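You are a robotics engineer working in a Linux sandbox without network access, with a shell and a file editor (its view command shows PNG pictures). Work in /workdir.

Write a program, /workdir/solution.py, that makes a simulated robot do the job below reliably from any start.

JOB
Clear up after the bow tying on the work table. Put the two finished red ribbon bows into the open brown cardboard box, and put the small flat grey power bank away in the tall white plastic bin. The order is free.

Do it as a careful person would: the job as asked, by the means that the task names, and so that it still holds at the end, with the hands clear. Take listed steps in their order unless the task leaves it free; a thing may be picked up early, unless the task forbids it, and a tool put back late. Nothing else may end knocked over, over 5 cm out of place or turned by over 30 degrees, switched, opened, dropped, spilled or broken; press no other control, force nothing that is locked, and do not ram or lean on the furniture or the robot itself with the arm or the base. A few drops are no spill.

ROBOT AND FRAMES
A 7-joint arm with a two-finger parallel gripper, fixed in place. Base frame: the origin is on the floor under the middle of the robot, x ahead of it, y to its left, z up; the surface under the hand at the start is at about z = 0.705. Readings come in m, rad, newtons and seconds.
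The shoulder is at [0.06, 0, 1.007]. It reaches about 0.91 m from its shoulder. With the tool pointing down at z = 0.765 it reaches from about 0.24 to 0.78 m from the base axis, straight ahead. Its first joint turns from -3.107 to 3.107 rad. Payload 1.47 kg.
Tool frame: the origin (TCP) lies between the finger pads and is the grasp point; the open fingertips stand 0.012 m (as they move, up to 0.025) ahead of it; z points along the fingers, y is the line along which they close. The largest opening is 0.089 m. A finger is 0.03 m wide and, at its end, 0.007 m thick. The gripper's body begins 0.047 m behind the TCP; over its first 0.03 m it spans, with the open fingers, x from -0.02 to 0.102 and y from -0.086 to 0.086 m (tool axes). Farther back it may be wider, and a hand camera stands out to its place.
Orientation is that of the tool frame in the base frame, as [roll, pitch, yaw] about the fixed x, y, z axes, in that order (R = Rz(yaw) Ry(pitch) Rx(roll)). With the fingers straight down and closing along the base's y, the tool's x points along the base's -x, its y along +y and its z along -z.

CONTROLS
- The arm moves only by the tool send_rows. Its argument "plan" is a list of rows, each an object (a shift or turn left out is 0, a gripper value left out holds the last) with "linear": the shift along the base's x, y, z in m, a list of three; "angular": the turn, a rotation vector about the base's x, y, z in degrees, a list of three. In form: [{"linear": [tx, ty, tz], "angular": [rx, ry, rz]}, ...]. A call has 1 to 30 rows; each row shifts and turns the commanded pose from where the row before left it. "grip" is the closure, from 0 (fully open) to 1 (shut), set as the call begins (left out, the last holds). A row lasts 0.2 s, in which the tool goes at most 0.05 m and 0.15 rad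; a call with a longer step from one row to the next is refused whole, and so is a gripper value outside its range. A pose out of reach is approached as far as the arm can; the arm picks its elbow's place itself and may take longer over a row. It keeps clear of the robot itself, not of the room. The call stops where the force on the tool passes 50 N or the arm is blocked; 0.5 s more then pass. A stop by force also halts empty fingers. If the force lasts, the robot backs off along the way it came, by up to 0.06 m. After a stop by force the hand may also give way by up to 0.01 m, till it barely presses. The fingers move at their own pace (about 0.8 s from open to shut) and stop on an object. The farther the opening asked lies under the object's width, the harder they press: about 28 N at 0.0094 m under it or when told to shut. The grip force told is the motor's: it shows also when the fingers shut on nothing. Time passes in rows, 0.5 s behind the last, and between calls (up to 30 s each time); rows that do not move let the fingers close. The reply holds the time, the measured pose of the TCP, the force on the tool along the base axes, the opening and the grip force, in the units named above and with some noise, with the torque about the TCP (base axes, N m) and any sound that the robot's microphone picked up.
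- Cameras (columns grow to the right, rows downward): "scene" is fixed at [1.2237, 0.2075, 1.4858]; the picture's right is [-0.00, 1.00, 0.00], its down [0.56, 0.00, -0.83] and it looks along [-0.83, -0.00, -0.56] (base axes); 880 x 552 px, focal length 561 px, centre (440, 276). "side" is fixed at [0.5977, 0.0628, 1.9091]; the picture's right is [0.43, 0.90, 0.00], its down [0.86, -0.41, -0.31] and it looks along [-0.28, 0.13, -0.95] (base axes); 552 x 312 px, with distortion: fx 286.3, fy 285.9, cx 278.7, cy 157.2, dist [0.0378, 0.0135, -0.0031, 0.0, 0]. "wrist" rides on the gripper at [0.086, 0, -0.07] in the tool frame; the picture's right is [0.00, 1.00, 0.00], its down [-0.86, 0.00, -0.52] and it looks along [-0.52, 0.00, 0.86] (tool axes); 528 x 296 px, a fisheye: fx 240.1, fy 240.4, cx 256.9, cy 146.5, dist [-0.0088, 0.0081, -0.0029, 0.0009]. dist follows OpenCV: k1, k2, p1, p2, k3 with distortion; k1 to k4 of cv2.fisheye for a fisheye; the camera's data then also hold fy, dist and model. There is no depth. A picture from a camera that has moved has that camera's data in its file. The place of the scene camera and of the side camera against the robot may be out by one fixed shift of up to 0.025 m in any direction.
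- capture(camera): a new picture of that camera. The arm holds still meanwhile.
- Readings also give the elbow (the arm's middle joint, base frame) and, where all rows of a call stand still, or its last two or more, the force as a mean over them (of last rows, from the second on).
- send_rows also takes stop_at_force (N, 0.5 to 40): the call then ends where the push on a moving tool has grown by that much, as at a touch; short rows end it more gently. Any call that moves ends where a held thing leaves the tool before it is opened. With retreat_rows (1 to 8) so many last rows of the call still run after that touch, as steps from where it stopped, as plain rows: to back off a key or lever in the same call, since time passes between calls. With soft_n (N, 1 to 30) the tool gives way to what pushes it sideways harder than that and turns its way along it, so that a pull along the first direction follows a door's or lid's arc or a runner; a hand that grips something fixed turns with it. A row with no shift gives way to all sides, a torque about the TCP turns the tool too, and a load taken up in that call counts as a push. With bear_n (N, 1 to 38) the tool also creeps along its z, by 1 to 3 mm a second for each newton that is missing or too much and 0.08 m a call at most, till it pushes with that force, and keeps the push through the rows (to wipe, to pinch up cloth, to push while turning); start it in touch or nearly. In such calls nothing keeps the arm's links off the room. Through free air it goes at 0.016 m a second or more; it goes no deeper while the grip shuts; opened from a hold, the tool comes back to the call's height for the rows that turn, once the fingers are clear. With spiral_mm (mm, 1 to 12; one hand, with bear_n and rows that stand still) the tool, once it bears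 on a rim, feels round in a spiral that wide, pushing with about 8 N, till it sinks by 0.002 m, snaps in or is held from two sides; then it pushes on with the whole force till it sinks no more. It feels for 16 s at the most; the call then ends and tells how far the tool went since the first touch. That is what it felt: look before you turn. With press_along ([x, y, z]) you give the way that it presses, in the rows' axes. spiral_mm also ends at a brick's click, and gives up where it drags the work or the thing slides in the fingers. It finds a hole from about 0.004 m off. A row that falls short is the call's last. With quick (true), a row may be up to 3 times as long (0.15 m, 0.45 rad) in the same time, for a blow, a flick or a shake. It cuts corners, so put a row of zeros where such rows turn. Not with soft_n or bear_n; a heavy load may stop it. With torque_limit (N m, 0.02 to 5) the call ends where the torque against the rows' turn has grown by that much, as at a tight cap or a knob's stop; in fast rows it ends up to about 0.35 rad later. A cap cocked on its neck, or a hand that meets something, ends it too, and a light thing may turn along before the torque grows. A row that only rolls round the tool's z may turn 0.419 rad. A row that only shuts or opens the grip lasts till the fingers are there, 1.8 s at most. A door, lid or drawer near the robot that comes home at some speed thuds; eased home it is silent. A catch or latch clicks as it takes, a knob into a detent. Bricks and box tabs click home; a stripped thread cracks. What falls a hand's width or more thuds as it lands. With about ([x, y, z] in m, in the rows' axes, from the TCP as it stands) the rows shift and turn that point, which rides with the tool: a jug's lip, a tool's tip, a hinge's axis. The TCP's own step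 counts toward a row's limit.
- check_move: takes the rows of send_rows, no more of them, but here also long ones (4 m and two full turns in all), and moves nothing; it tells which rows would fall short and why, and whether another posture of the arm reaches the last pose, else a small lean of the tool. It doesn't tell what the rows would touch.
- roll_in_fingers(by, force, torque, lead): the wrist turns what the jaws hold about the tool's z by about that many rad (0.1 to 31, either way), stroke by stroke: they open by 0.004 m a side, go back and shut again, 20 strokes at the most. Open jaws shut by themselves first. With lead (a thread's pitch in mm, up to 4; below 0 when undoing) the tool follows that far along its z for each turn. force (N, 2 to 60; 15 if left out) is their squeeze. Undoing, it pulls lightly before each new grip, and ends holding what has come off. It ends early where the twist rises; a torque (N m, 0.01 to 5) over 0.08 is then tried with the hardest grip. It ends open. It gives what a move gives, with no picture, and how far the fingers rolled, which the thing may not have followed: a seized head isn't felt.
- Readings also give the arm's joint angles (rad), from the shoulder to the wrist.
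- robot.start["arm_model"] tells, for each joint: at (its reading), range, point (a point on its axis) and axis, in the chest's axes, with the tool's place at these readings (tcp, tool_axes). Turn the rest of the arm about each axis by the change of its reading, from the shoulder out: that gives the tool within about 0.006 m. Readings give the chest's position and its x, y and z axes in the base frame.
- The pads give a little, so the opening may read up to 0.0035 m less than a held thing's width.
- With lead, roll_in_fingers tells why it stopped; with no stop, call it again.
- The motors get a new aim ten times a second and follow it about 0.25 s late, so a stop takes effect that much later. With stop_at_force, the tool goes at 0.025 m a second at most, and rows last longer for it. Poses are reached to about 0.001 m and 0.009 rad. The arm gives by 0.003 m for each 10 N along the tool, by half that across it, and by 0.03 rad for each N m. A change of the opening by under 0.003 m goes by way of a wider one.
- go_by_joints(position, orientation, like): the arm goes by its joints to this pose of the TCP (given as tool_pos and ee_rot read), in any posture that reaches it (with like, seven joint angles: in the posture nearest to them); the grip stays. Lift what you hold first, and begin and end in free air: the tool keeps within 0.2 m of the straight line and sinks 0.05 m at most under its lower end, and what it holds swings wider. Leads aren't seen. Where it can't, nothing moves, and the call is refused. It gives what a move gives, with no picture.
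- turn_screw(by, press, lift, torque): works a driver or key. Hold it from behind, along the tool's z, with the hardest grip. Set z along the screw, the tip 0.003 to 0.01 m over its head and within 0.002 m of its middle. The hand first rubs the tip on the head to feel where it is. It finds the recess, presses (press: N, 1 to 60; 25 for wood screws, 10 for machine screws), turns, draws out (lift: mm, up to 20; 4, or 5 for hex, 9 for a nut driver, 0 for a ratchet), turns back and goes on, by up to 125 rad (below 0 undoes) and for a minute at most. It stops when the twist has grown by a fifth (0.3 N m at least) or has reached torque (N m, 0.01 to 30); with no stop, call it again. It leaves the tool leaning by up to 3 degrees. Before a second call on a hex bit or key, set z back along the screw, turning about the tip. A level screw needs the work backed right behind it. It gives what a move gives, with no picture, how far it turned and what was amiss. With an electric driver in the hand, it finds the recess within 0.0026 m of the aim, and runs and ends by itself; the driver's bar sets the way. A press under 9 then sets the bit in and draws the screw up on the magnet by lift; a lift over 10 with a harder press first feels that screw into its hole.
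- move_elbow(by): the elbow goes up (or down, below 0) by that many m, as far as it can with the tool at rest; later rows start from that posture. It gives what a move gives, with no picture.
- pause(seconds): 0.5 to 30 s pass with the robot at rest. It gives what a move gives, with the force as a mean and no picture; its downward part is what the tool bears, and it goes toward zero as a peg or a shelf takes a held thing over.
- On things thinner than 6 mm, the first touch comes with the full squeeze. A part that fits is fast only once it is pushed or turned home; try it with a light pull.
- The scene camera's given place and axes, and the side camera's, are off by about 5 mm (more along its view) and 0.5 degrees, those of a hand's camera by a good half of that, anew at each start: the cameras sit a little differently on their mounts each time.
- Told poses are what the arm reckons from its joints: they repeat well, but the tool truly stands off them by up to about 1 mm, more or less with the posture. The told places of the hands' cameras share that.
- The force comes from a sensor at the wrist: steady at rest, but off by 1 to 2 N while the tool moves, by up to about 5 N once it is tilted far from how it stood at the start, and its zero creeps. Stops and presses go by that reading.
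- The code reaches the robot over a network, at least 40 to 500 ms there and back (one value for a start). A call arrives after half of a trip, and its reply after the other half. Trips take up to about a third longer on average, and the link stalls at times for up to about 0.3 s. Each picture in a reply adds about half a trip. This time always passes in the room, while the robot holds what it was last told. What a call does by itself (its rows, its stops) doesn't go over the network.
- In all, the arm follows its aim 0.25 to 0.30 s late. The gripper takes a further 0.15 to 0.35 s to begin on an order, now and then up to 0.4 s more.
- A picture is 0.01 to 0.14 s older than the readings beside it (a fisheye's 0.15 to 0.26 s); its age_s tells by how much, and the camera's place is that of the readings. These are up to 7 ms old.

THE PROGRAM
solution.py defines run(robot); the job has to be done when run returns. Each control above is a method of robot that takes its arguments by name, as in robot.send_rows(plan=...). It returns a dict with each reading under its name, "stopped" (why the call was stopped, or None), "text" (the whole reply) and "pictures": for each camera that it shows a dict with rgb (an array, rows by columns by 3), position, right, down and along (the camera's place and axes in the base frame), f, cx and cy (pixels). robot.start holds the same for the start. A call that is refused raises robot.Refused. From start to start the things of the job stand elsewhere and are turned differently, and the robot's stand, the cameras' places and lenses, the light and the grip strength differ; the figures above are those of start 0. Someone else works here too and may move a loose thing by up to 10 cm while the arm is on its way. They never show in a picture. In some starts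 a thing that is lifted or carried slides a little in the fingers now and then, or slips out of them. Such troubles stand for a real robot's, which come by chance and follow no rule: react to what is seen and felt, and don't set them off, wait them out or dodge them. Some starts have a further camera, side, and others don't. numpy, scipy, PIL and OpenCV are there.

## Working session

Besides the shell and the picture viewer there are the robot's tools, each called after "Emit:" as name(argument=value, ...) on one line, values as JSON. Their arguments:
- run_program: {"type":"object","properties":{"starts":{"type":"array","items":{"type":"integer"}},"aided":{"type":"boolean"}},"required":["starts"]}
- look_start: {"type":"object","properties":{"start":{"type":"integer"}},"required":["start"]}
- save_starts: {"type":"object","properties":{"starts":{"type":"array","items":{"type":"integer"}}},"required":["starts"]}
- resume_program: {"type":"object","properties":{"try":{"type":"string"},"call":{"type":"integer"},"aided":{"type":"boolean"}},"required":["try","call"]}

Start 0 reads:
clock: 0.0
tool_pos: [0.4042, 0.2252, 1.2356]
ee_rot: [-3.142, 0.0, -3.142]
force: [0.0, 0.0, 0.0]
moment: [0.0, 0.0, 0.0]
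width: 0.0887
grasp_force: 0.0
joint angles: [0.576, -0.063, 0.002, 1.319, 0.0, 1.885, -2.562]
elbow: [0.0881, 0.0191, 1.3029]
chest position: [0.0002, -0.0001, 1.007]
chest axes: [[1.0, 0.0004, 0.0], [-0.0004, 1.0, 0.0], [0.0, 0.0, 1.0]]
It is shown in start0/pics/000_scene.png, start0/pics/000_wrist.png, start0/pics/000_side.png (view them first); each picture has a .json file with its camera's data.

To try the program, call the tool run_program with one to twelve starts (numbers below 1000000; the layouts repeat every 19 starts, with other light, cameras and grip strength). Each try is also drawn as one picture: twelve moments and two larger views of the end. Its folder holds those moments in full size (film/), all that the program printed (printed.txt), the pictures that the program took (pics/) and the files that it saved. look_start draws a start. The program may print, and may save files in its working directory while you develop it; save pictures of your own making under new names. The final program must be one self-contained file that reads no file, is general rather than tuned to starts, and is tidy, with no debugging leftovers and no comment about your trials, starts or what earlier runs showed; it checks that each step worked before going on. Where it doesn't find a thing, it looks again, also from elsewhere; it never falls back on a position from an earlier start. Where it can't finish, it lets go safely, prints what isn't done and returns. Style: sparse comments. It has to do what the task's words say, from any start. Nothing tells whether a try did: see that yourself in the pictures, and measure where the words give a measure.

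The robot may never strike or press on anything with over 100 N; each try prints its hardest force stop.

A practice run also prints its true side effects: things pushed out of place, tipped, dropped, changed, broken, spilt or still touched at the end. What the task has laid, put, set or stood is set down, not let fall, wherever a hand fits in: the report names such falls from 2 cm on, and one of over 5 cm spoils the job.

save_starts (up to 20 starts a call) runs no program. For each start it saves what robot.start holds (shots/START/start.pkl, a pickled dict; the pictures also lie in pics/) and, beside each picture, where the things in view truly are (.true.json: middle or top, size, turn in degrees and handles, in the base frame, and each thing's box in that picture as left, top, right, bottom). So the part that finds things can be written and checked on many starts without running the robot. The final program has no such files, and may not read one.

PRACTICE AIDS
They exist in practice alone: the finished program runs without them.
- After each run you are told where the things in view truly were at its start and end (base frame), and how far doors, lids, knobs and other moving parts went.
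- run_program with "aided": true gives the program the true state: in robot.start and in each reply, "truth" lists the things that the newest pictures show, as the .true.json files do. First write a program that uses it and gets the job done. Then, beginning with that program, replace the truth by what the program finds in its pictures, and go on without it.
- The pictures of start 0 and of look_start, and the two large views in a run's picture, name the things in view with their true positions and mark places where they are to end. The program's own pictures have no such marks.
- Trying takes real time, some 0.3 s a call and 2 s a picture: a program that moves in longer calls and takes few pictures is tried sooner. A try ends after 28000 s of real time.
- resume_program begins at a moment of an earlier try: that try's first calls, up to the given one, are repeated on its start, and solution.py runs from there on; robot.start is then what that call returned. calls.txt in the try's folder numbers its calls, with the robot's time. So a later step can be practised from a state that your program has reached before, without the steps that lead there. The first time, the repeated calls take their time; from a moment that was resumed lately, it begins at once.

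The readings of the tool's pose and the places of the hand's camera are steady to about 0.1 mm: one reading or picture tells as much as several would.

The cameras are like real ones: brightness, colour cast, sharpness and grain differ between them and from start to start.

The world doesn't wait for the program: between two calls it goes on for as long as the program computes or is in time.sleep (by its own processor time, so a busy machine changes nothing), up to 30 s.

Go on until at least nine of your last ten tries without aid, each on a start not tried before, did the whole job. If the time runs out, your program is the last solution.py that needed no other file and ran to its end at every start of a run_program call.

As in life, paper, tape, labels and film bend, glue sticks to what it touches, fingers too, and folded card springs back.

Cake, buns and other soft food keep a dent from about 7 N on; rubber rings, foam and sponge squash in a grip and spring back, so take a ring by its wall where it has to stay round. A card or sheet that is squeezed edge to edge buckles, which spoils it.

```bash
cd /workdir; ls -laR . | head -50; cat start0/pics/*.json; nproc; python3 -V; python3 -c "import cv2, scipy; print(cv2.__version__, scipy.__version__)"; pip list 2>/dev/null
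```

```text
.:
total 16
drwxr-xr-x  4 agent agent 4096 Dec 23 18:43 .
drwxr-xr-x 22 root  root  4096 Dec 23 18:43 ..
drwxr-xr-x  2 agent agent 4096 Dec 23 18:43 pics
drwxr-xr-x  3 agent agent 4096 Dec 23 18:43 start0

./pics:
total 8
drwxr-xr-x 2 agent agent 4096 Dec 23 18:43 .
drwxr-xr-x 4 agent agent 4096 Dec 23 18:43 ..

./start0:
total 12
drwxr-xr-x 3 agent agent 4096 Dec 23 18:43 .
drwxr-xr-x 4 agent agent 4096 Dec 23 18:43 ..
drwxr-xr-x 2 agent agent 4096 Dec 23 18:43 pics

./start0/pics:
total 1048
drwxr-xr-x 2 agent agent   4096 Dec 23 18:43 .
drwxr-xr-x 3 agent agent   4096 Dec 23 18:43 ..
-rw-r--r-- 1 agent agent    195 Jan  1  1970 000_scene.json
-rw-r--r-- 1 agent agent 529265 Jan  1  1970 000_scene.png
-rw-r--r-- 1 agent agent    271 Jan  1  1970 000_side.json
-rw-r--r-- 1 agent agent 276457 Jan  1  1970 000_side.png
-rw-r--r-- 1 agent agent    274 Jan  1  1970 000_wrist.json
-rw-r--r-- 1 agent agent 241385 Jan  1  1970 000_wrist.png
{"position": [1.2237, 0.2075, 1.4858], "right": [-0.0019, 1.0, 0.0], "down": [0.5588, 0.0011, -0.8293], "along": [-0.8293, -0.0016, -0.5588], "f": 561.2, "cx": 440.0, "cy": 276.0, "age_s": 0.097}{"position": [0.5977, 0.0628, 1.9091], "right": [0.4299, 0.9029, 0.0], "down": [0.8589, -0.409, -0.3081], "along": [-0.2782, 0.1325, -0.9513], "f": 286.3, "cx": 278.7, "cy": 157.2, "fy": 285.9, "dist": [0.0378, 0.0135, -0.0031, 0.0, 0], "model": "radial", "age_s": 0.108}{"position": [0.3173, 0.2245, 1.3055], "right": [0.0004, 1.0, -0.0001], "down": [0.8549, -0.0003, 0.5188], "along": [0.5188, -0.0002, -0.8549], "f": 240.1, "cx": 256.9, "cy": 146.5, "fy": 240.4, "dist": [-0.0088, 0.0081, -0.0029, 0.0009], "model": "fisheye", "age_s": 0.231}2
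Python 3.13.15
4.12.0 1.16.1
```

View /workdir/start0/pics/000_scene.png

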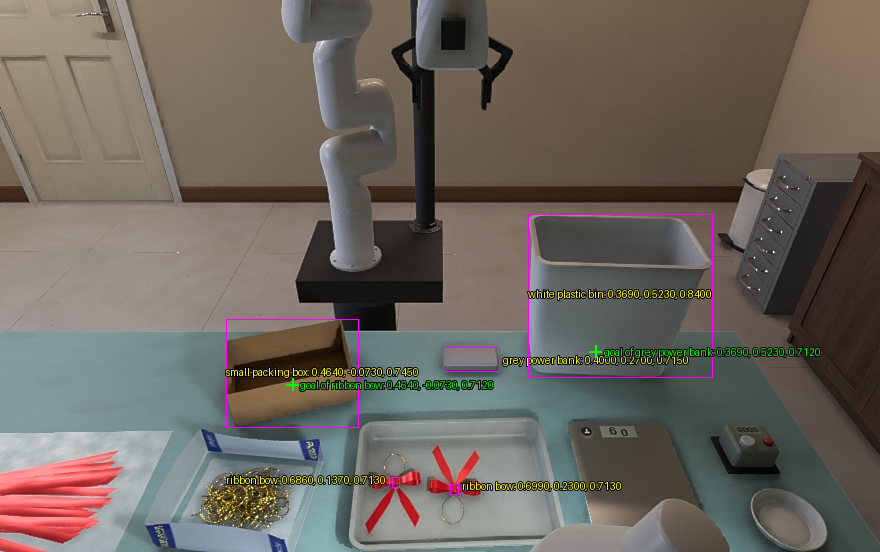

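View /workdir/start0/pics/000_wrist.png

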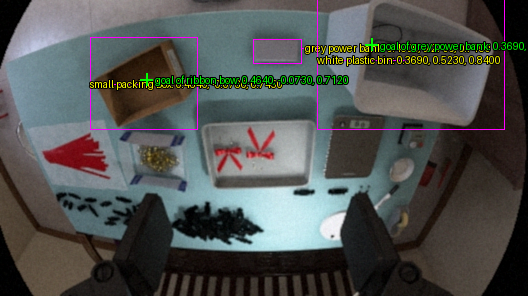

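View /workdir/start0/pics/000_side.png

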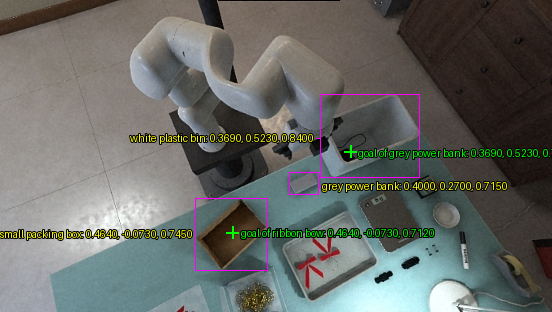

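Emit:
save_starts(starts=[0,1,2,3,4,5,6,7,8,9,10,11,12,13,14,15,16,17,18,19])

```text
shots/0: start.pkl, pics/000_scene.true.json, pics/000_wrist.true.json, pics/000_side.true.json
shots/1: start.pkl, pics/000_scene.true.json, pics/000_wrist.true.json, pics/000_side.true.json
shots/2: start.pkl, pics/000_scene.true.json, pics/000_wrist.true.json, pics/000_side.true.json
shots/3: start.pkl, pics/000_scene.true.json, pics/000_wrist.true.json, pics/000_side.true.json
shots/4: start.pkl, pics/000_scene.true.json, pics/000_wrist.true.json, pics/000_side.true.json
shots/5: start.pkl, pics/000_scene.true.json, pics/000_wrist.true.json, pics/000_side.true.json
shots/6: start.pkl, pics/000_scene.true.json, pics/000_wrist.true.json, pics/000_side.true.json
shots/7: start.pkl, pics/000_scene.true.json, pics/000_wrist.true.json, pics/000_side.true.json
shots/8: start.pkl, pics/000_scene.true.json, pics/000_wrist.true.json, pics/000_side.true.json
shots/9: start.pkl, pics/000_scene.true.json, pics/000_wrist.true.json, pics/000_side.true.json
shots/10: start.pkl, pics/000_scene.true.json, pics/000_wrist.true.json, pics/000_side.true.json
shots/11: start.pkl, pics/000_scene.true.json, pics/000_wrist.true.json, pics/000_side.true.json
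shots/12: start.pkl, pics/000_scene.true.json, pics/000_wrist.true.json, pics/000_side.true.json
shots/13: start.pkl, pics/000_scene.true.json, pics/000_wrist.true.json, pics/000_side.true.json
shots/14: start.pkl, pics/000_scene.true.json, pics/000_wrist.true.json, pics/000_side.true.json
shots/15: start.pkl, pics/000_scene.true.json, pics/000_wrist.true.json, pics/000_side.true.json
shots/16: start.pkl, pics/000_scene.true.json, pics/000_wrist.true.json, pics/000_side.true.json
shots/17: start.pkl, pics/000_scene.true.json, pics/000_wrist.true.json, pics/000_side.true.json
shots/18: start.pkl, pics/000_scene.true.json, pics/000_wrist.true.json, pics/000_side.true.json
shots/19: start.pkl, pics/000_scene.true.json, pics/000_wrist.true.json, pics/000_side.true.json
```

```bash
cd /workdir; ls shots/0/pics shots/1/pics; cat shots/0/pics/000_scene.true.json; echo; python3 -c "
import pickle,numpy as np
s=pickle.load(open('shots/0/start.pkl','rb'))
for k,v in s.items():
    if k=='pictures':
        for c,p in v.items(): print(c,{a:(b.shape if a=='rgb' else b) for a,b in p.items()})
    else: print(k,repr(v))
"
python3 -c "
import pickle,json,numpy as np
for i in range(20):
    s=pickle.load(open(f'shots/{i}/start.pkl','rb'))
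    print(i,s['tool_pos'],s['ee_rot'],[(c,p['rgb'].shape,np.round(p['position'],2).tolist(),p['f']) for c,p in s['pictures'].items()])
"
```

```text
shots/0/pics:
000_scene.json
000_scene.png
000_scene.true.json
000_side.json
000_side.png
000_side.true.json
000_wrist.json
000_wrist.png
000_wrist.true.json

shots/1/pics:
000_scene.json
000_scene.png
000_scene.true.json
000_side.json
000_side.png
000_side.true.json
000_wrist.json
000_wrist.png
000_wrist.true.json
{"time_s": 0.0, "things": [{"name": "ribbon bow", "centre": [0.686, 0.137, 0.713], "size": [0.011, 0.016, 0.009], "yaw": 96.0, "tilt": 0, "foot_top_z": [0.709, 0.718], "box": [392, 477, 399, 487]}, {"name": "small packing box", "centre": [0.464, -0.073, 0.745], "size": [0.15, 0.22, 0.08], "yaw": -163.0, "tilt": 0, "foot_top_z": [0.705, 0.785], "box": [226, 319, 358, 427]}, {"name": "ribbon bow", "centre": [0.699, 0.23, 0.713], "size": [0.011, 0.016, 0.009], "yaw": -94.0, "tilt": 0, "foot_top_z": [0.709, 0.718], "box": [450, 484, 458, 494]}, {"name": "grey power bank", "centre": [0.4, 0.27, 0.715], "size": [0.112, 0.056, 0.02], "yaw": 90.0, "tilt": 0, "foot_top_z": [0.705, 0.725], "box": [443, 347, 499, 371]}, {"name": "white plastic bin", "centre": [0.369, 0.523, 0.84], "size": [0.283, 0.169, 0.27], "yaw": 87.0, "tilt": 0, "foot_top_z": [0.705, 0.975], "box": [528, 214, 712, 377]}]}
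stopped None
text 'clock: 0.0\ntool_pos: [0.4042, 0.2252, 1.2356]\nee_rot: [-3.142, 0.0, -3.142]\nforce: [0.0, 0.0, 0.0]\nmoment: [0.0, 0.0, 0.0]\nwidth: 0.0887\ngrasp_force: 0.0\njoint angles: [0.576, -0.063, 0.002, 1.319, 0.0, 1.885, -2.562]\nelbow: [0.0881, 0.0191, 1.3029]\nchest position: [0.0002, -0.0001, 1.007]\nchest axes: [[1.0, 0.0004, 0.0], [-0.0004, 1.0, 0.0], [0.0, 0.0, 1.0]]'
clock 0.0
tool_pos [0.4042, 0.2252, 1.2356]
ee_rot [-3.142, 0.0, -3.142]
force [0.0, 0.0, 0.0]
moment [0.0, 0.0, 0.0]
width 0.0887
grasp_force 0.0
joint angles [0.576, -0.063, 0.002, 1.319, 0.0, 1.885, -2.562]
elbow [0.0881, 0.0191, 1.3029]
chest position [0.0002, -0.0001, 1.007]
chest axes [[1.0, 0.0004, 0.0], [-0.0004, 1.0, 0.0], [0.0, 0.0, 1.0]]
scene {'position': array([1.2237, 0.2075, 1.4858]), 'right': array([-0.0019,  1.    ,  0.    ]), 'down': array([ 0.5588,  0.0011, -0.8293]), 'along': array([-0.8293, -0.0016, -0.5588]), 'f': 561.2, 'cx': 440.0, 'cy': 276.0, 'age_s': 0.097, 'rgb': (552, 880, 3)}
wrist {'position': array([0.3173, 0.2245, 1.3055]), 'right': array([ 4.e-04,  1.e+00, -1.e-04]), 'down': array([ 8.549e-01, -3.000e-04,  5.188e-01]), 'along': array([ 5.188e-01, -2.000e-04, -8.549e-01]), 'f': 240.1, 'cx': 256.9, 'cy': 146.5, 'fy': 240.4, 'dist': array([-0.0088,  0.0081, -0.0029,  0.0009]), 'model': 'fisheye', 'age_s': 0.231, 'rgb': (296, 528, 3)}
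side {'position': array([0.5977, 0.0628, 1.9091]), 'right': array([0.4299, 0.9029, 0.    ]), 'down': array([ 0.8589, -0.409 , -0.3081]), 'along': array([-0.2782,  0.1325, -0.9513]), 'f': 286.3, 'cx': 278.7, 'cy': 157.2, 'fy': 285.9, 'dist': array([ 0.0378,  0.0135, -0.0031,  0.    ,  0.    ]), 'model': 'radial', 'age_s': 0.108, 'rgb': (312, 552, 3)}
arm_model {'at': [0.57666, -0.06353, 0.00209, 1.31999, 0.0, 1.88565, -2.56267], 'range': [[-3.05433, 3.05433], [-2.02458, 2.05949], [-3.05433, 3.05433], [-0.05236, 3.15905], [-3.05433, 3.05433], [-1.65806, 3.10669], [-3.05433, 3.05433]], 'point': [[0.06, 0.0, 0.0], [0.06, 0.0, 0.0], [0.0444, -0.0102, 0.2924], [0.0883, 0.0185, 0.2957], [0.3409, 0.1836, 0.4754], [0.3409, 0.1836, 0.4754], [0.4044, 0.2251, 0.3783]], 'axis': [[0.0, 0.0, 1.0], [-0.5452, 0.8383, 0.0], [-0.0533, -0.0346, 0.998], [-0.547, 0.8372, -0.0001], [0.7961, 0.5202, 0.3092], [-0.547, 0.8372, -0.0001], [-0.0003, -0.0004, -1.0]], 'slides': [False, False, False, False, False, False, False], 'tcp': [0.4044, 0.225, 0.2285], 'tool_axes': [[-1.0, 0.0003, 0.0003], [0.0003, 1.0, -0.0004], [-0.0003, -0.0004, -1.0]]}
0 [0.4042, 0.2252, 1.2356] [-3.142, 0.0, -3.142] [('scene', (552, 880, 3), [1.22, 0.21, 1.49], 561.2), ('wrist', (296, 528, 3), [0.32, 0.22, 1.31], 240.1), ('side', (312, 552, 3), [0.6, 0.06, 1.91], 286.3)]
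1 [0.2566, 0.2536, 1.2453] [3.142, 0.0, 3.142] [('scene', (552, 880, 3), [0.83, -0.27, 1.58], 486.1), ('wrist', (296, 528, 3), [0.17, 0.25, 1.32], 240.1), ('side', (312, 552, 3), [0.66, 0.5, 1.93], 410.5)]
2 [0.3846, 0.021, 1.1961] [-3.142, 0.0, -3.142] [('scene', (552, 880, 3), [-0.06, 0.84, 1.67], 522.0), ('wrist', (296, 528, 3), [0.3, 0.02, 1.27], 240.1), ('side', (312, 552, 3), [0.73, 0.12, 1.9], 314.4)]
3 [0.2607, 0.292, 1.2548] [-3.142, 0.0, 3.142] [('scene', (552, 880, 3), [0.76, -0.44, 1.59], 440.7), ('wrist', (296, 528, 3), [0.17, 0.29, 1.32], 240.1), ('side', (312, 552, 3), [0.53, 0.36, 2.01], 412.0)]
4 [0.3204, -0.0101, 1.2218] [3.141, 0.002, -3.14] [('scene', (552, 880, 3), [0.55, -0.29, 1.73], 418.6), ('wrist', (296, 528, 3), [0.23, -0.01, 1.29], 240.1), ('side', (312, 552, 3), [0.46, 0.57, 1.94], 326.3)]
5 [0.1557, 0.3595, 1.2108] [3.142, 0.0, -3.14] [('scene', (552, 880, 3), [1.02, 0.67, 1.57], 621.7), ('wrist', (296, 528, 3), [0.07, 0.36, 1.28], 240.1), ('side', (312, 552, 3), [0.42, 0.11, 1.92], 331.1)]
6 [0.2232, 0.2971, 1.2625] [3.14, -0.002, 3.141] [('scene', (552, 880, 3), [-0.14, 0.68, 1.49], 682.6), ('wrist', (296, 528, 3), [0.14, 0.3, 1.33], 240.1), ('side', (312, 552, 3), [0.5, 0.26, 1.83], 311.0)]
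7 [0.306, 0.0942, 1.2036] [-3.142, 0.002, -3.138] [('scene', (552, 880, 3), [1.14, 0.18, 1.52], 588.4), ('wrist', (296, 528, 3), [0.22, 0.09, 1.27], 240.1), ('side', (312, 552, 3), [0.6, 0.3, 1.92], 391.0)]
8 [0.2994, 0.1144, 1.2321] [-3.141, 0.0, 3.142] [('scene', (552, 880, 3), [-0.17, 0.66, 1.63], 681.1), ('wrist', (296, 528, 3), [0.21, 0.12, 1.3], 240.1), ('side', (312, 552, 3), [0.45, -0.05, 1.87], 257.0)]
9 [0.285, 0.271, 1.2006] [3.141, 0.0, 3.142] [('scene', (552, 880, 3), [0.89, 0.42, 1.77], 647.8), ('wrist', (296, 528, 3), [0.2, 0.27, 1.27], 240.1), ('side', (312, 552, 3), [0.67, -0.1, 2.24], 412.0)]
10 [0.3753, 0.1122, 1.256] [-3.141, 0.0, 3.141] [('scene', (552, 880, 3), [0.99, 0.03, 1.8], 597.1), ('wrist', (296, 528, 3), [0.29, 0.11, 1.33], 240.1), ('side', (312, 552, 3), [0.37, 0.18, 2.06], 277.5)]
11 [0.4043, 0.2244, 1.1974] [3.142, -0.002, -3.142] [('scene', (552, 880, 3), [0.02, 0.71, 1.75], 577.0), ('wrist', (296, 528, 3), [0.32, 0.23, 1.27], 240.1), ('side', (312, 552, 3), [0.64, 0.41, 1.88], 363.8)]
12 [0.2934, 0.208, 1.1882] [-3.142, 0.0, -3.14] [('scene', (552, 880, 3), [1.27, 0.23, 2.01], 758.3), ('wrist', (296, 528, 3), [0.21, 0.21, 1.26], 240.1), ('side', (312, 552, 3), [0.48, 0.26, 1.99], 297.2)]
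13 [0.2086, 0.2433, 1.2829] [-3.141, 0.0, -3.14] [('scene', (552, 880, 3), [0.85, -0.36, 1.54], 499.8), ('wrist', (296, 528, 3), [0.12, 0.24, 1.35], 240.1), ('side', (312, 552, 3), [0.41, 0.16, 1.94], 311.5)]
14 [0.3207, 0.0079, 1.2953] [3.14, 0.002, -3.14] [('scene', (552, 880, 3), [0.9, 0.01, 1.66], 529.6), ('wrist', (296, 528, 3), [0.24, 0.01, 1.36], 240.1), ('side', (312, 552, 3), [0.56, 0.48, 1.89], 379.1)]
15 [0.4639, -0.0682, 1.2114] [3.142, -0.002, -3.138] [('scene', (552, 880, 3), [1.12, 0.23, 1.61], 572.7), ('wrist', (296, 528, 3), [0.38, -0.07, 1.28], 240.1), ('side', (312, 552, 3), [0.43, 0.5, 1.95], 352.1)]
16 [0.2879, 0.2345, 1.187] [-3.141, 0.0, 3.141] [('scene', (552, 880, 3), [0.89, -0.26, 1.69], 513.6), ('wrist', (296, 528, 3), [0.2, 0.23, 1.26], 240.1), ('side', (312, 552, 3), [0.36, 0.33, 1.98], 268.5)]
17 [0.3204, 0.0078, 1.2681] [3.14, 0.002, 3.14] [('scene', (552, 880, 3), [0.62, -0.28, 1.68], 449.3), ('wrist', (296, 528, 3), [0.23, 0.01, 1.34], 240.1), ('side', (312, 552, 3), [0.05, 0.22, 1.85], 412.0)]
18 [0.3543, 0.1522, 1.2348] [-3.142, 0.0, 3.141] [('scene', (552, 880, 3), [0.84, -0.32, 1.68], 464.4), ('wrist', (296, 528, 3), [0.27, 0.15, 1.3], 240.1), ('side', (312, 552, 3), [0.6, 0.28, 1.98], 412.0)]
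19 [0.383, 0.2513, 1.2238] [-3.142, -0.002, -3.14] [('scene', (552, 880, 3), [1.11, 0.66, 1.47], 613.5), ('wrist', (296, 528, 3), [0.3, 0.25, 1.29], 240.1), ('side', (312, 552, 3), [0.69, 0.06, 1.89], 300.2)]
```

```bash
cd /workdir; mkdir -p tmp; cat > tmp/mont.py <<'E'
import pickle,json,numpy as np,cv2
def mont(cam,ids,cols,name,scale=1):
    ims=[]
    for i in ids:
        s=pickle.load(open(f'shots/{i}/start.pkl','rb'))
        im=s['pictures'][cam]['rgb'][:,:,::-1].copy()
        if scale!=1: im=cv2.resize(im,None,fx=scale,fy=scale,interpolation=cv2.INTER_AREA)
        cv2.putText(im,str(i),(5,22),0,.8,(0,255,255),2)
        ims.append(im)
    while len(ims)%cols: ims.append(ims[0]*0)
    cv2.imwrite(name,np.vstack([np.hstack(ims[k:k+cols]) for k in range(0,len(ims),cols)]))
mont('scene',range(1,7),2,'tmp/m1.png')
mont('scene',range(7,13),2,'tmp/m2.png')
mont('scene',range(13,19),2,'tmp/m3.png')
mont('wrist',range(0,12),3,'tmp/m4.png')
mont('wrist',range(12,20),3,'tmp/m5.png')
for i in range(20):
    T={}
    print(i)
    for c in ['scene','wrist','side']:
        for t in json.load(open(f'shots/{i}/pics/000_{c}.true.json'))['things']:
            T[(t['name'],tuple(t['centre']))]=t
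    for k in sorted(T): t=T[k]; print('   ',t['name'],t['centre'],t['size'],t['yaw'],t['foot_top_z'],'r=%.3f'%np.hypot(t['centre'][0]-.06,t['centre'][1]))
E
python3 tmp/mont.py
```

```text
0
    grey power bank [0.4, 0.27, 0.715] [0.112, 0.056, 0.02] 90.0 [0.705, 0.725] r=0.434
    ribbon bow [0.686, 0.137, 0.713] [0.011, 0.016, 0.009] 96.0 [0.709, 0.718] r=0.641
    ribbon bow [0.699, 0.23, 0.713] [0.011, 0.016, 0.009] -94.0 [0.709, 0.718] r=0.679
    small packing box [0.464, -0.073, 0.745] [0.15, 0.22, 0.08] -163.0 [0.705, 0.785] r=0.411
    white plastic bin [0.369, 0.523, 0.84] [0.283, 0.169, 0.27] 87.0 [0.705, 0.975] r=0.607
1
    grey power bank [0.35, 0.27, 0.715] [0.112, 0.056, 0.02] 90.0 [0.705, 0.725] r=0.396
    ribbon bow [0.636, 0.137, 0.713] [0.011, 0.016, 0.009] 96.0 [0.709, 0.718] r=0.592
    ribbon bow [0.649, 0.23, 0.713] [0.011, 0.016, 0.009] -94.0 [0.709, 0.718] r=0.632
    small packing box [0.386, 0.009, 0.745] [0.15, 0.22, 0.08] -13.0 [0.705, 0.785] r=0.326
    white plastic bin [0.33, 0.698, 0.84] [0.283, 0.169, 0.27] -81.0 [0.705, 0.975] r=0.748
2
    grey power bank [0.35, 0.27, 0.715] [0.112, 0.056, 0.02] 90.0 [0.705, 0.725] r=0.396
    small packing box [0.363, -0.078, 0.745] [0.15, 0.22, 0.08] -158.0 [0.705, 0.785] r=0.313
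    white plastic bin [0.356, 0.617, 0.84] [0.283, 0.169, 0.27] -60.0 [0.705, 0.975] r=0.684
3
    grey power bank [0.3, 0.27, 0.715] [0.112, 0.056, 0.02] 90.0 [0.705, 0.725] r=0.361
    ribbon bow [0.586, 0.137, 0.713] [0.011, 0.016, 0.009] 96.0 [0.709, 0.718] r=0.544
    ribbon bow [0.599, 0.23, 0.713] [0.011, 0.016, 0.009] -94.0 [0.709, 0.718] r=0.586
    small packing box [0.381, -0.11, 0.745] [0.15, 0.22, 0.08] 39.0 [0.705, 0.785] r=0.339
    white plastic bin [0.29, 0.663, 0.84] [0.283, 0.169, 0.27] 94.0 [0.705, 0.975] r=0.702
4
    grey power bank [0.3, 0.32, 0.715] [0.112, 0.056, 0.02] 90.0 [0.705, 0.725] r=0.400
    small packing box [0.394, -0.021, 0.745] [0.15, 0.22, 0.08] 150.0 [0.705, 0.785] r=0.335
    white plastic bin [0.298, 0.637, 0.84] [0.283, 0.169, 0.27] -97.0 [0.705, 0.975] r=0.680
5
    grey power bank [0.35, 0.32, 0.715] [0.112, 0.056, 0.02] 90.0 [0.705, 0.725] r=0.432
    ribbon bow [0.636, 0.187, 0.713] [0.011, 0.016, 0.009] 96.0 [0.709, 0.718] r=0.606
    ribbon bow [0.649, 0.28, 0.713] [0.011, 0.016, 0.009] -94.0 [0.709, 0.718] r=0.652
    small packing box [0.325, -0.005, 0.745] [0.15, 0.22, 0.08] -168.0 [0.705, 0.785] r=0.265
    white plastic bin [0.37, 0.57, 0.84] [0.283, 0.169, 0.27] 90.0 [0.705, 0.975] r=0.649
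6
    grey power bank [0.35, 0.27, 0.715] [0.112, 0.056, 0.02] 90.0 [0.705, 0.725] r=0.396
    ribbon bow [0.636, 0.137, 0.713] [0.011, 0.016, 0.009] 96.0 [0.709, 0.718] r=0.592
    ribbon bow [0.65, 0.23, 0.713] [0.011, 0.016, 0.009] -94.0 [0.709, 0.718] r=0.633
    small packing box [0.432, 0.057, 0.745] [0.15, 0.22, 0.08] 179.0 [0.705, 0.785] r=0.376
    white plastic bin [0.353, 0.496, 0.84] [0.283, 0.169, 0.27] 3.0 [0.705, 0.975] r=0.576
7
    grey power bank [0.3, 0.27, 0.715] [0.112, 0.056, 0.02] 90.0 [0.705, 0.725] r=0.361
    ribbon bow [0.586, 0.137, 0.713] [0.011, 0.016, 0.009] 96.0 [0.709, 0.718] r=0.544
    ribbon bow [0.599, 0.23, 0.713] [0.011, 0.016, 0.009] -94.0 [0.709, 0.718] r=0.586
    small packing box [0.388, -0.093, 0.745] [0.15, 0.22, 0.08] 135.0 [0.705, 0.785] r=0.341
    white plastic bin [0.32, 0.52, 0.84] [0.283, 0.169, 0.27] 90.0 [0.705, 0.975] r=0.581
8
    grey power bank [0.35, 0.27, 0.715] [0.112, 0.056, 0.02] 90.0 [0.705, 0.725] r=0.396
    ribbon bow [0.636, 0.137, 0.713] [0.011, 0.016, 0.009] 96.0 [0.709, 0.718] r=0.592
    ribbon bow [0.649, 0.23, 0.713] [0.011, 0.016, 0.009] -94.0 [0.709, 0.718] r=0.632
    small packing box [0.347, -0.018, 0.745] [0.15, 0.22, 0.08] 49.0 [0.705, 0.785] r=0.288
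    white plastic bin [0.323, 0.548, 0.84] [0.283, 0.169, 0.27] 92.0 [0.705, 0.975] r=0.608
9
    grey power bank [0.35, 0.22, 0.715] [0.112, 0.056, 0.02] 90.0 [0.705, 0.725] r=0.364
    ribbon bow [0.636, 0.087, 0.713] [0.011, 0.016, 0.009] 96.0 [0.709, 0.718] r=0.583
    ribbon bow [0.65, 0.18, 0.713] [0.011, 0.016, 0.009] -94.0 [0.709, 0.718] r=0.617
    small packing box [0.328, -0.173, 0.745] [0.15, 0.22, 0.08] 9.0 [0.705, 0.785] r=0.319
    white plastic bin [0.375, 0.484, 0.84] [0.283, 0.169, 0.27] -70.0 [0.705, 0.975] r=0.577
10
    grey power bank [0.3, 0.22, 0.715] [0.112, 0.056, 0.02] 90.0 [0.705, 0.725] r=0.326
    ribbon bow [0.586, 0.087, 0.713] [0.011, 0.016, 0.009] 96.0 [0.709, 0.718] r=0.533
    ribbon bow [0.6, 0.18, 0.713] [0.011, 0.016, 0.009] -94.0 [0.709, 0.718] r=0.569
    small packing box [0.404, -0.168, 0.745] [0.15, 0.22, 0.08] 155.0 [0.705, 0.785] r=0.383
    white plastic bin [0.316, 0.656, 0.84] [0.283, 0.169, 0.27] 67.0 [0.705, 0.975] r=0.704
11
    grey power bank [0.35, 0.32, 0.715] [0.112, 0.056, 0.02] 90.0 [0.705, 0.725] r=0.432
    ribbon bow [0.636, 0.187, 0.713] [0.011, 0.016, 0.009] 96.0 [0.709, 0.718] r=0.606
    ribbon bow [0.65, 0.28, 0.713] [0.011, 0.016, 0.009] -94.0 [0.709, 0.718] r=0.653
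    small packing box [0.335, 0.059, 0.745] [0.15, 0.22, 0.08] -24.0 [0.705, 0.785] r=0.281
    white plastic bin [0.355, 0.564, 0.84] [0.283, 0.169, 0.27] 62.0 [0.705, 0.975] r=0.636
12
    grey power bank [0.35, 0.27, 0.715] [0.112, 0.056, 0.02] 90.0 [0.705, 0.725] r=0.396
    ribbon bow [0.636, 0.137, 0.713] [0.011, 0.016, 0.009] 96.0 [0.709, 0.718] r=0.592
    ribbon bow [0.649, 0.23, 0.713] [0.011, 0.016, 0.009] -94.0 [0.709, 0.718] r=0.632
    small packing box [0.365, 0.005, 0.745] [0.15, 0.22, 0.08] 142.0 [0.705, 0.785] r=0.305
    white plastic bin [0.343, 0.73, 0.84] [0.283, 0.169, 0.27] 68.0 [0.705, 0.975] r=0.783
13
    grey power bank [0.35, 0.27, 0.715] [0.112, 0.056, 0.02] 90.0 [0.705, 0.725] r=0.396
    ribbon bow [0.636, 0.137, 0.713] [0.011, 0.016, 0.009] 96.0 [0.709, 0.718] r=0.592
    ribbon bow [0.649, 0.23, 0.713] [0.011, 0.016, 0.009] -94.0 [0.709, 0.718] r=0.632
    small packing box [0.388, -0.072, 0.745] [0.15, 0.22, 0.08] 176.0 [0.705, 0.785] r=0.336
    white plastic bin [0.409, 0.583, 0.84] [0.283, 0.169, 0.27] 88.0 [0.705, 0.975] r=0.679
14
    grey power bank [0.3, 0.32, 0.715] [0.112, 0.056, 0.02] 90.0 [0.705, 0.725] r=0.400
    ribbon bow [0.586, 0.187, 0.713] [0.011, 0.016, 0.009] 96.0 [0.709, 0.718] r=0.558
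    ribbon bow [0.599, 0.28, 0.713] [0.011, 0.016, 0.009] -94.0 [0.709, 0.718] r=0.607
    small packing box [0.306, 0.074, 0.745] [0.15, 0.22, 0.08] -139.0 [0.705, 0.785] r=0.257
    white plastic bin [0.284, 0.598, 0.84] [0.283, 0.169, 0.27] 76.0 [0.705, 0.975] r=0.639
15
    grey power bank [0.35, 0.27, 0.715] [0.112, 0.056, 0.02] 90.0 [0.705, 0.725] r=0.396
    ribbon bow [0.636, 0.137, 0.713] [0.011, 0.016, 0.009] 96.0 [0.709, 0.718] r=0.592
    ribbon bow [0.649, 0.23, 0.713] [0.011, 0.016, 0.009] -94.0 [0.709, 0.718] r=0.632
    small packing box [0.378, 0.02, 0.745] [0.15, 0.22, 0.08] -139.0 [0.705, 0.785] r=0.319
    white plastic bin [0.353, 0.656, 0.84] [0.283, 0.169, 0.27] -105.0 [0.705, 0.975] r=0.718
16
    grey power bank [0.35, 0.27, 0.715] [0.112, 0.056, 0.02] 90.0 [0.705, 0.725] r=0.396
    ribbon bow [0.636, 0.137, 0.713] [0.011, 0.016, 0.009] 96.0 [0.709, 0.718] r=0.592
    ribbon bow [0.649, 0.23, 0.713] [0.011, 0.016, 0.009] -94.0 [0.709, 0.718] r=0.632
    small packing box [0.405, -0.147, 0.745] [0.15, 0.22, 0.08] 175.0 [0.705, 0.785] r=0.375
    white plastic bin [0.342, 0.574, 0.84] [0.283, 0.169, 0.27] 69.0 [0.705, 0.975] r=0.640
17
    grey power bank [0.35, 0.22, 0.715] [0.112, 0.056, 0.02] 90.0 [0.705, 0.725] r=0.364
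    ribbon bow [0.636, 0.087, 0.713] [0.011, 0.016, 0.009] 96.0 [0.709, 0.718] r=0.583
    ribbon bow [0.65, 0.18, 0.713] [0.011, 0.016, 0.009] -94.0 [0.709, 0.718] r=0.617
    small packing box [0.366, 0.006, 0.745] [0.15, 0.22, 0.08] 145.0 [0.705, 0.785] r=0.306
    white plastic bin [0.327, 0.555, 0.84] [0.283, 0.169, 0.27] 83.0 [0.705, 0.975] r=0.616
18
    grey power bank [0.35, 0.22, 0.715] [0.112, 0.056, 0.02] 90.0 [0.705, 0.725] r=0.364
    ribbon bow [0.636, 0.087, 0.713] [0.011, 0.016, 0.009] 96.0 [0.709, 0.718] r=0.583
    ribbon bow [0.65, 0.18, 0.713] [0.011, 0.016, 0.009] -94.0 [0.709, 0.718] r=0.617
    small packing box [0.434, -0.112, 0.745] [0.15, 0.22, 0.08] -64.0 [0.705, 0.785] r=0.390
    white plastic bin [0.409, 0.62, 0.84] [0.283, 0.169, 0.27] 91.0 [0.705, 0.975] r=0.711
19
    grey power bank [0.4, 0.27, 0.715] [0.112, 0.056, 0.02] 90.0 [0.705, 0.725] r=0.434
    ribbon bow [0.686, 0.137, 0.713] [0.011, 0.016, 0.009] 96.0 [0.709, 0.718] r=0.641
    ribbon bow [0.699, 0.23, 0.713] [0.011, 0.016, 0.009] -94.0 [0.709, 0.718] r=0.679
    small packing box [0.464, -0.073, 0.745] [0.15, 0.22, 0.08] -163.0 [0.705, 0.785] r=0.411
    white plastic bin [0.369, 0.523, 0.84] [0.283, 0.169, 0.27] 87.0 [0.705, 0.975] r=0.607
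```

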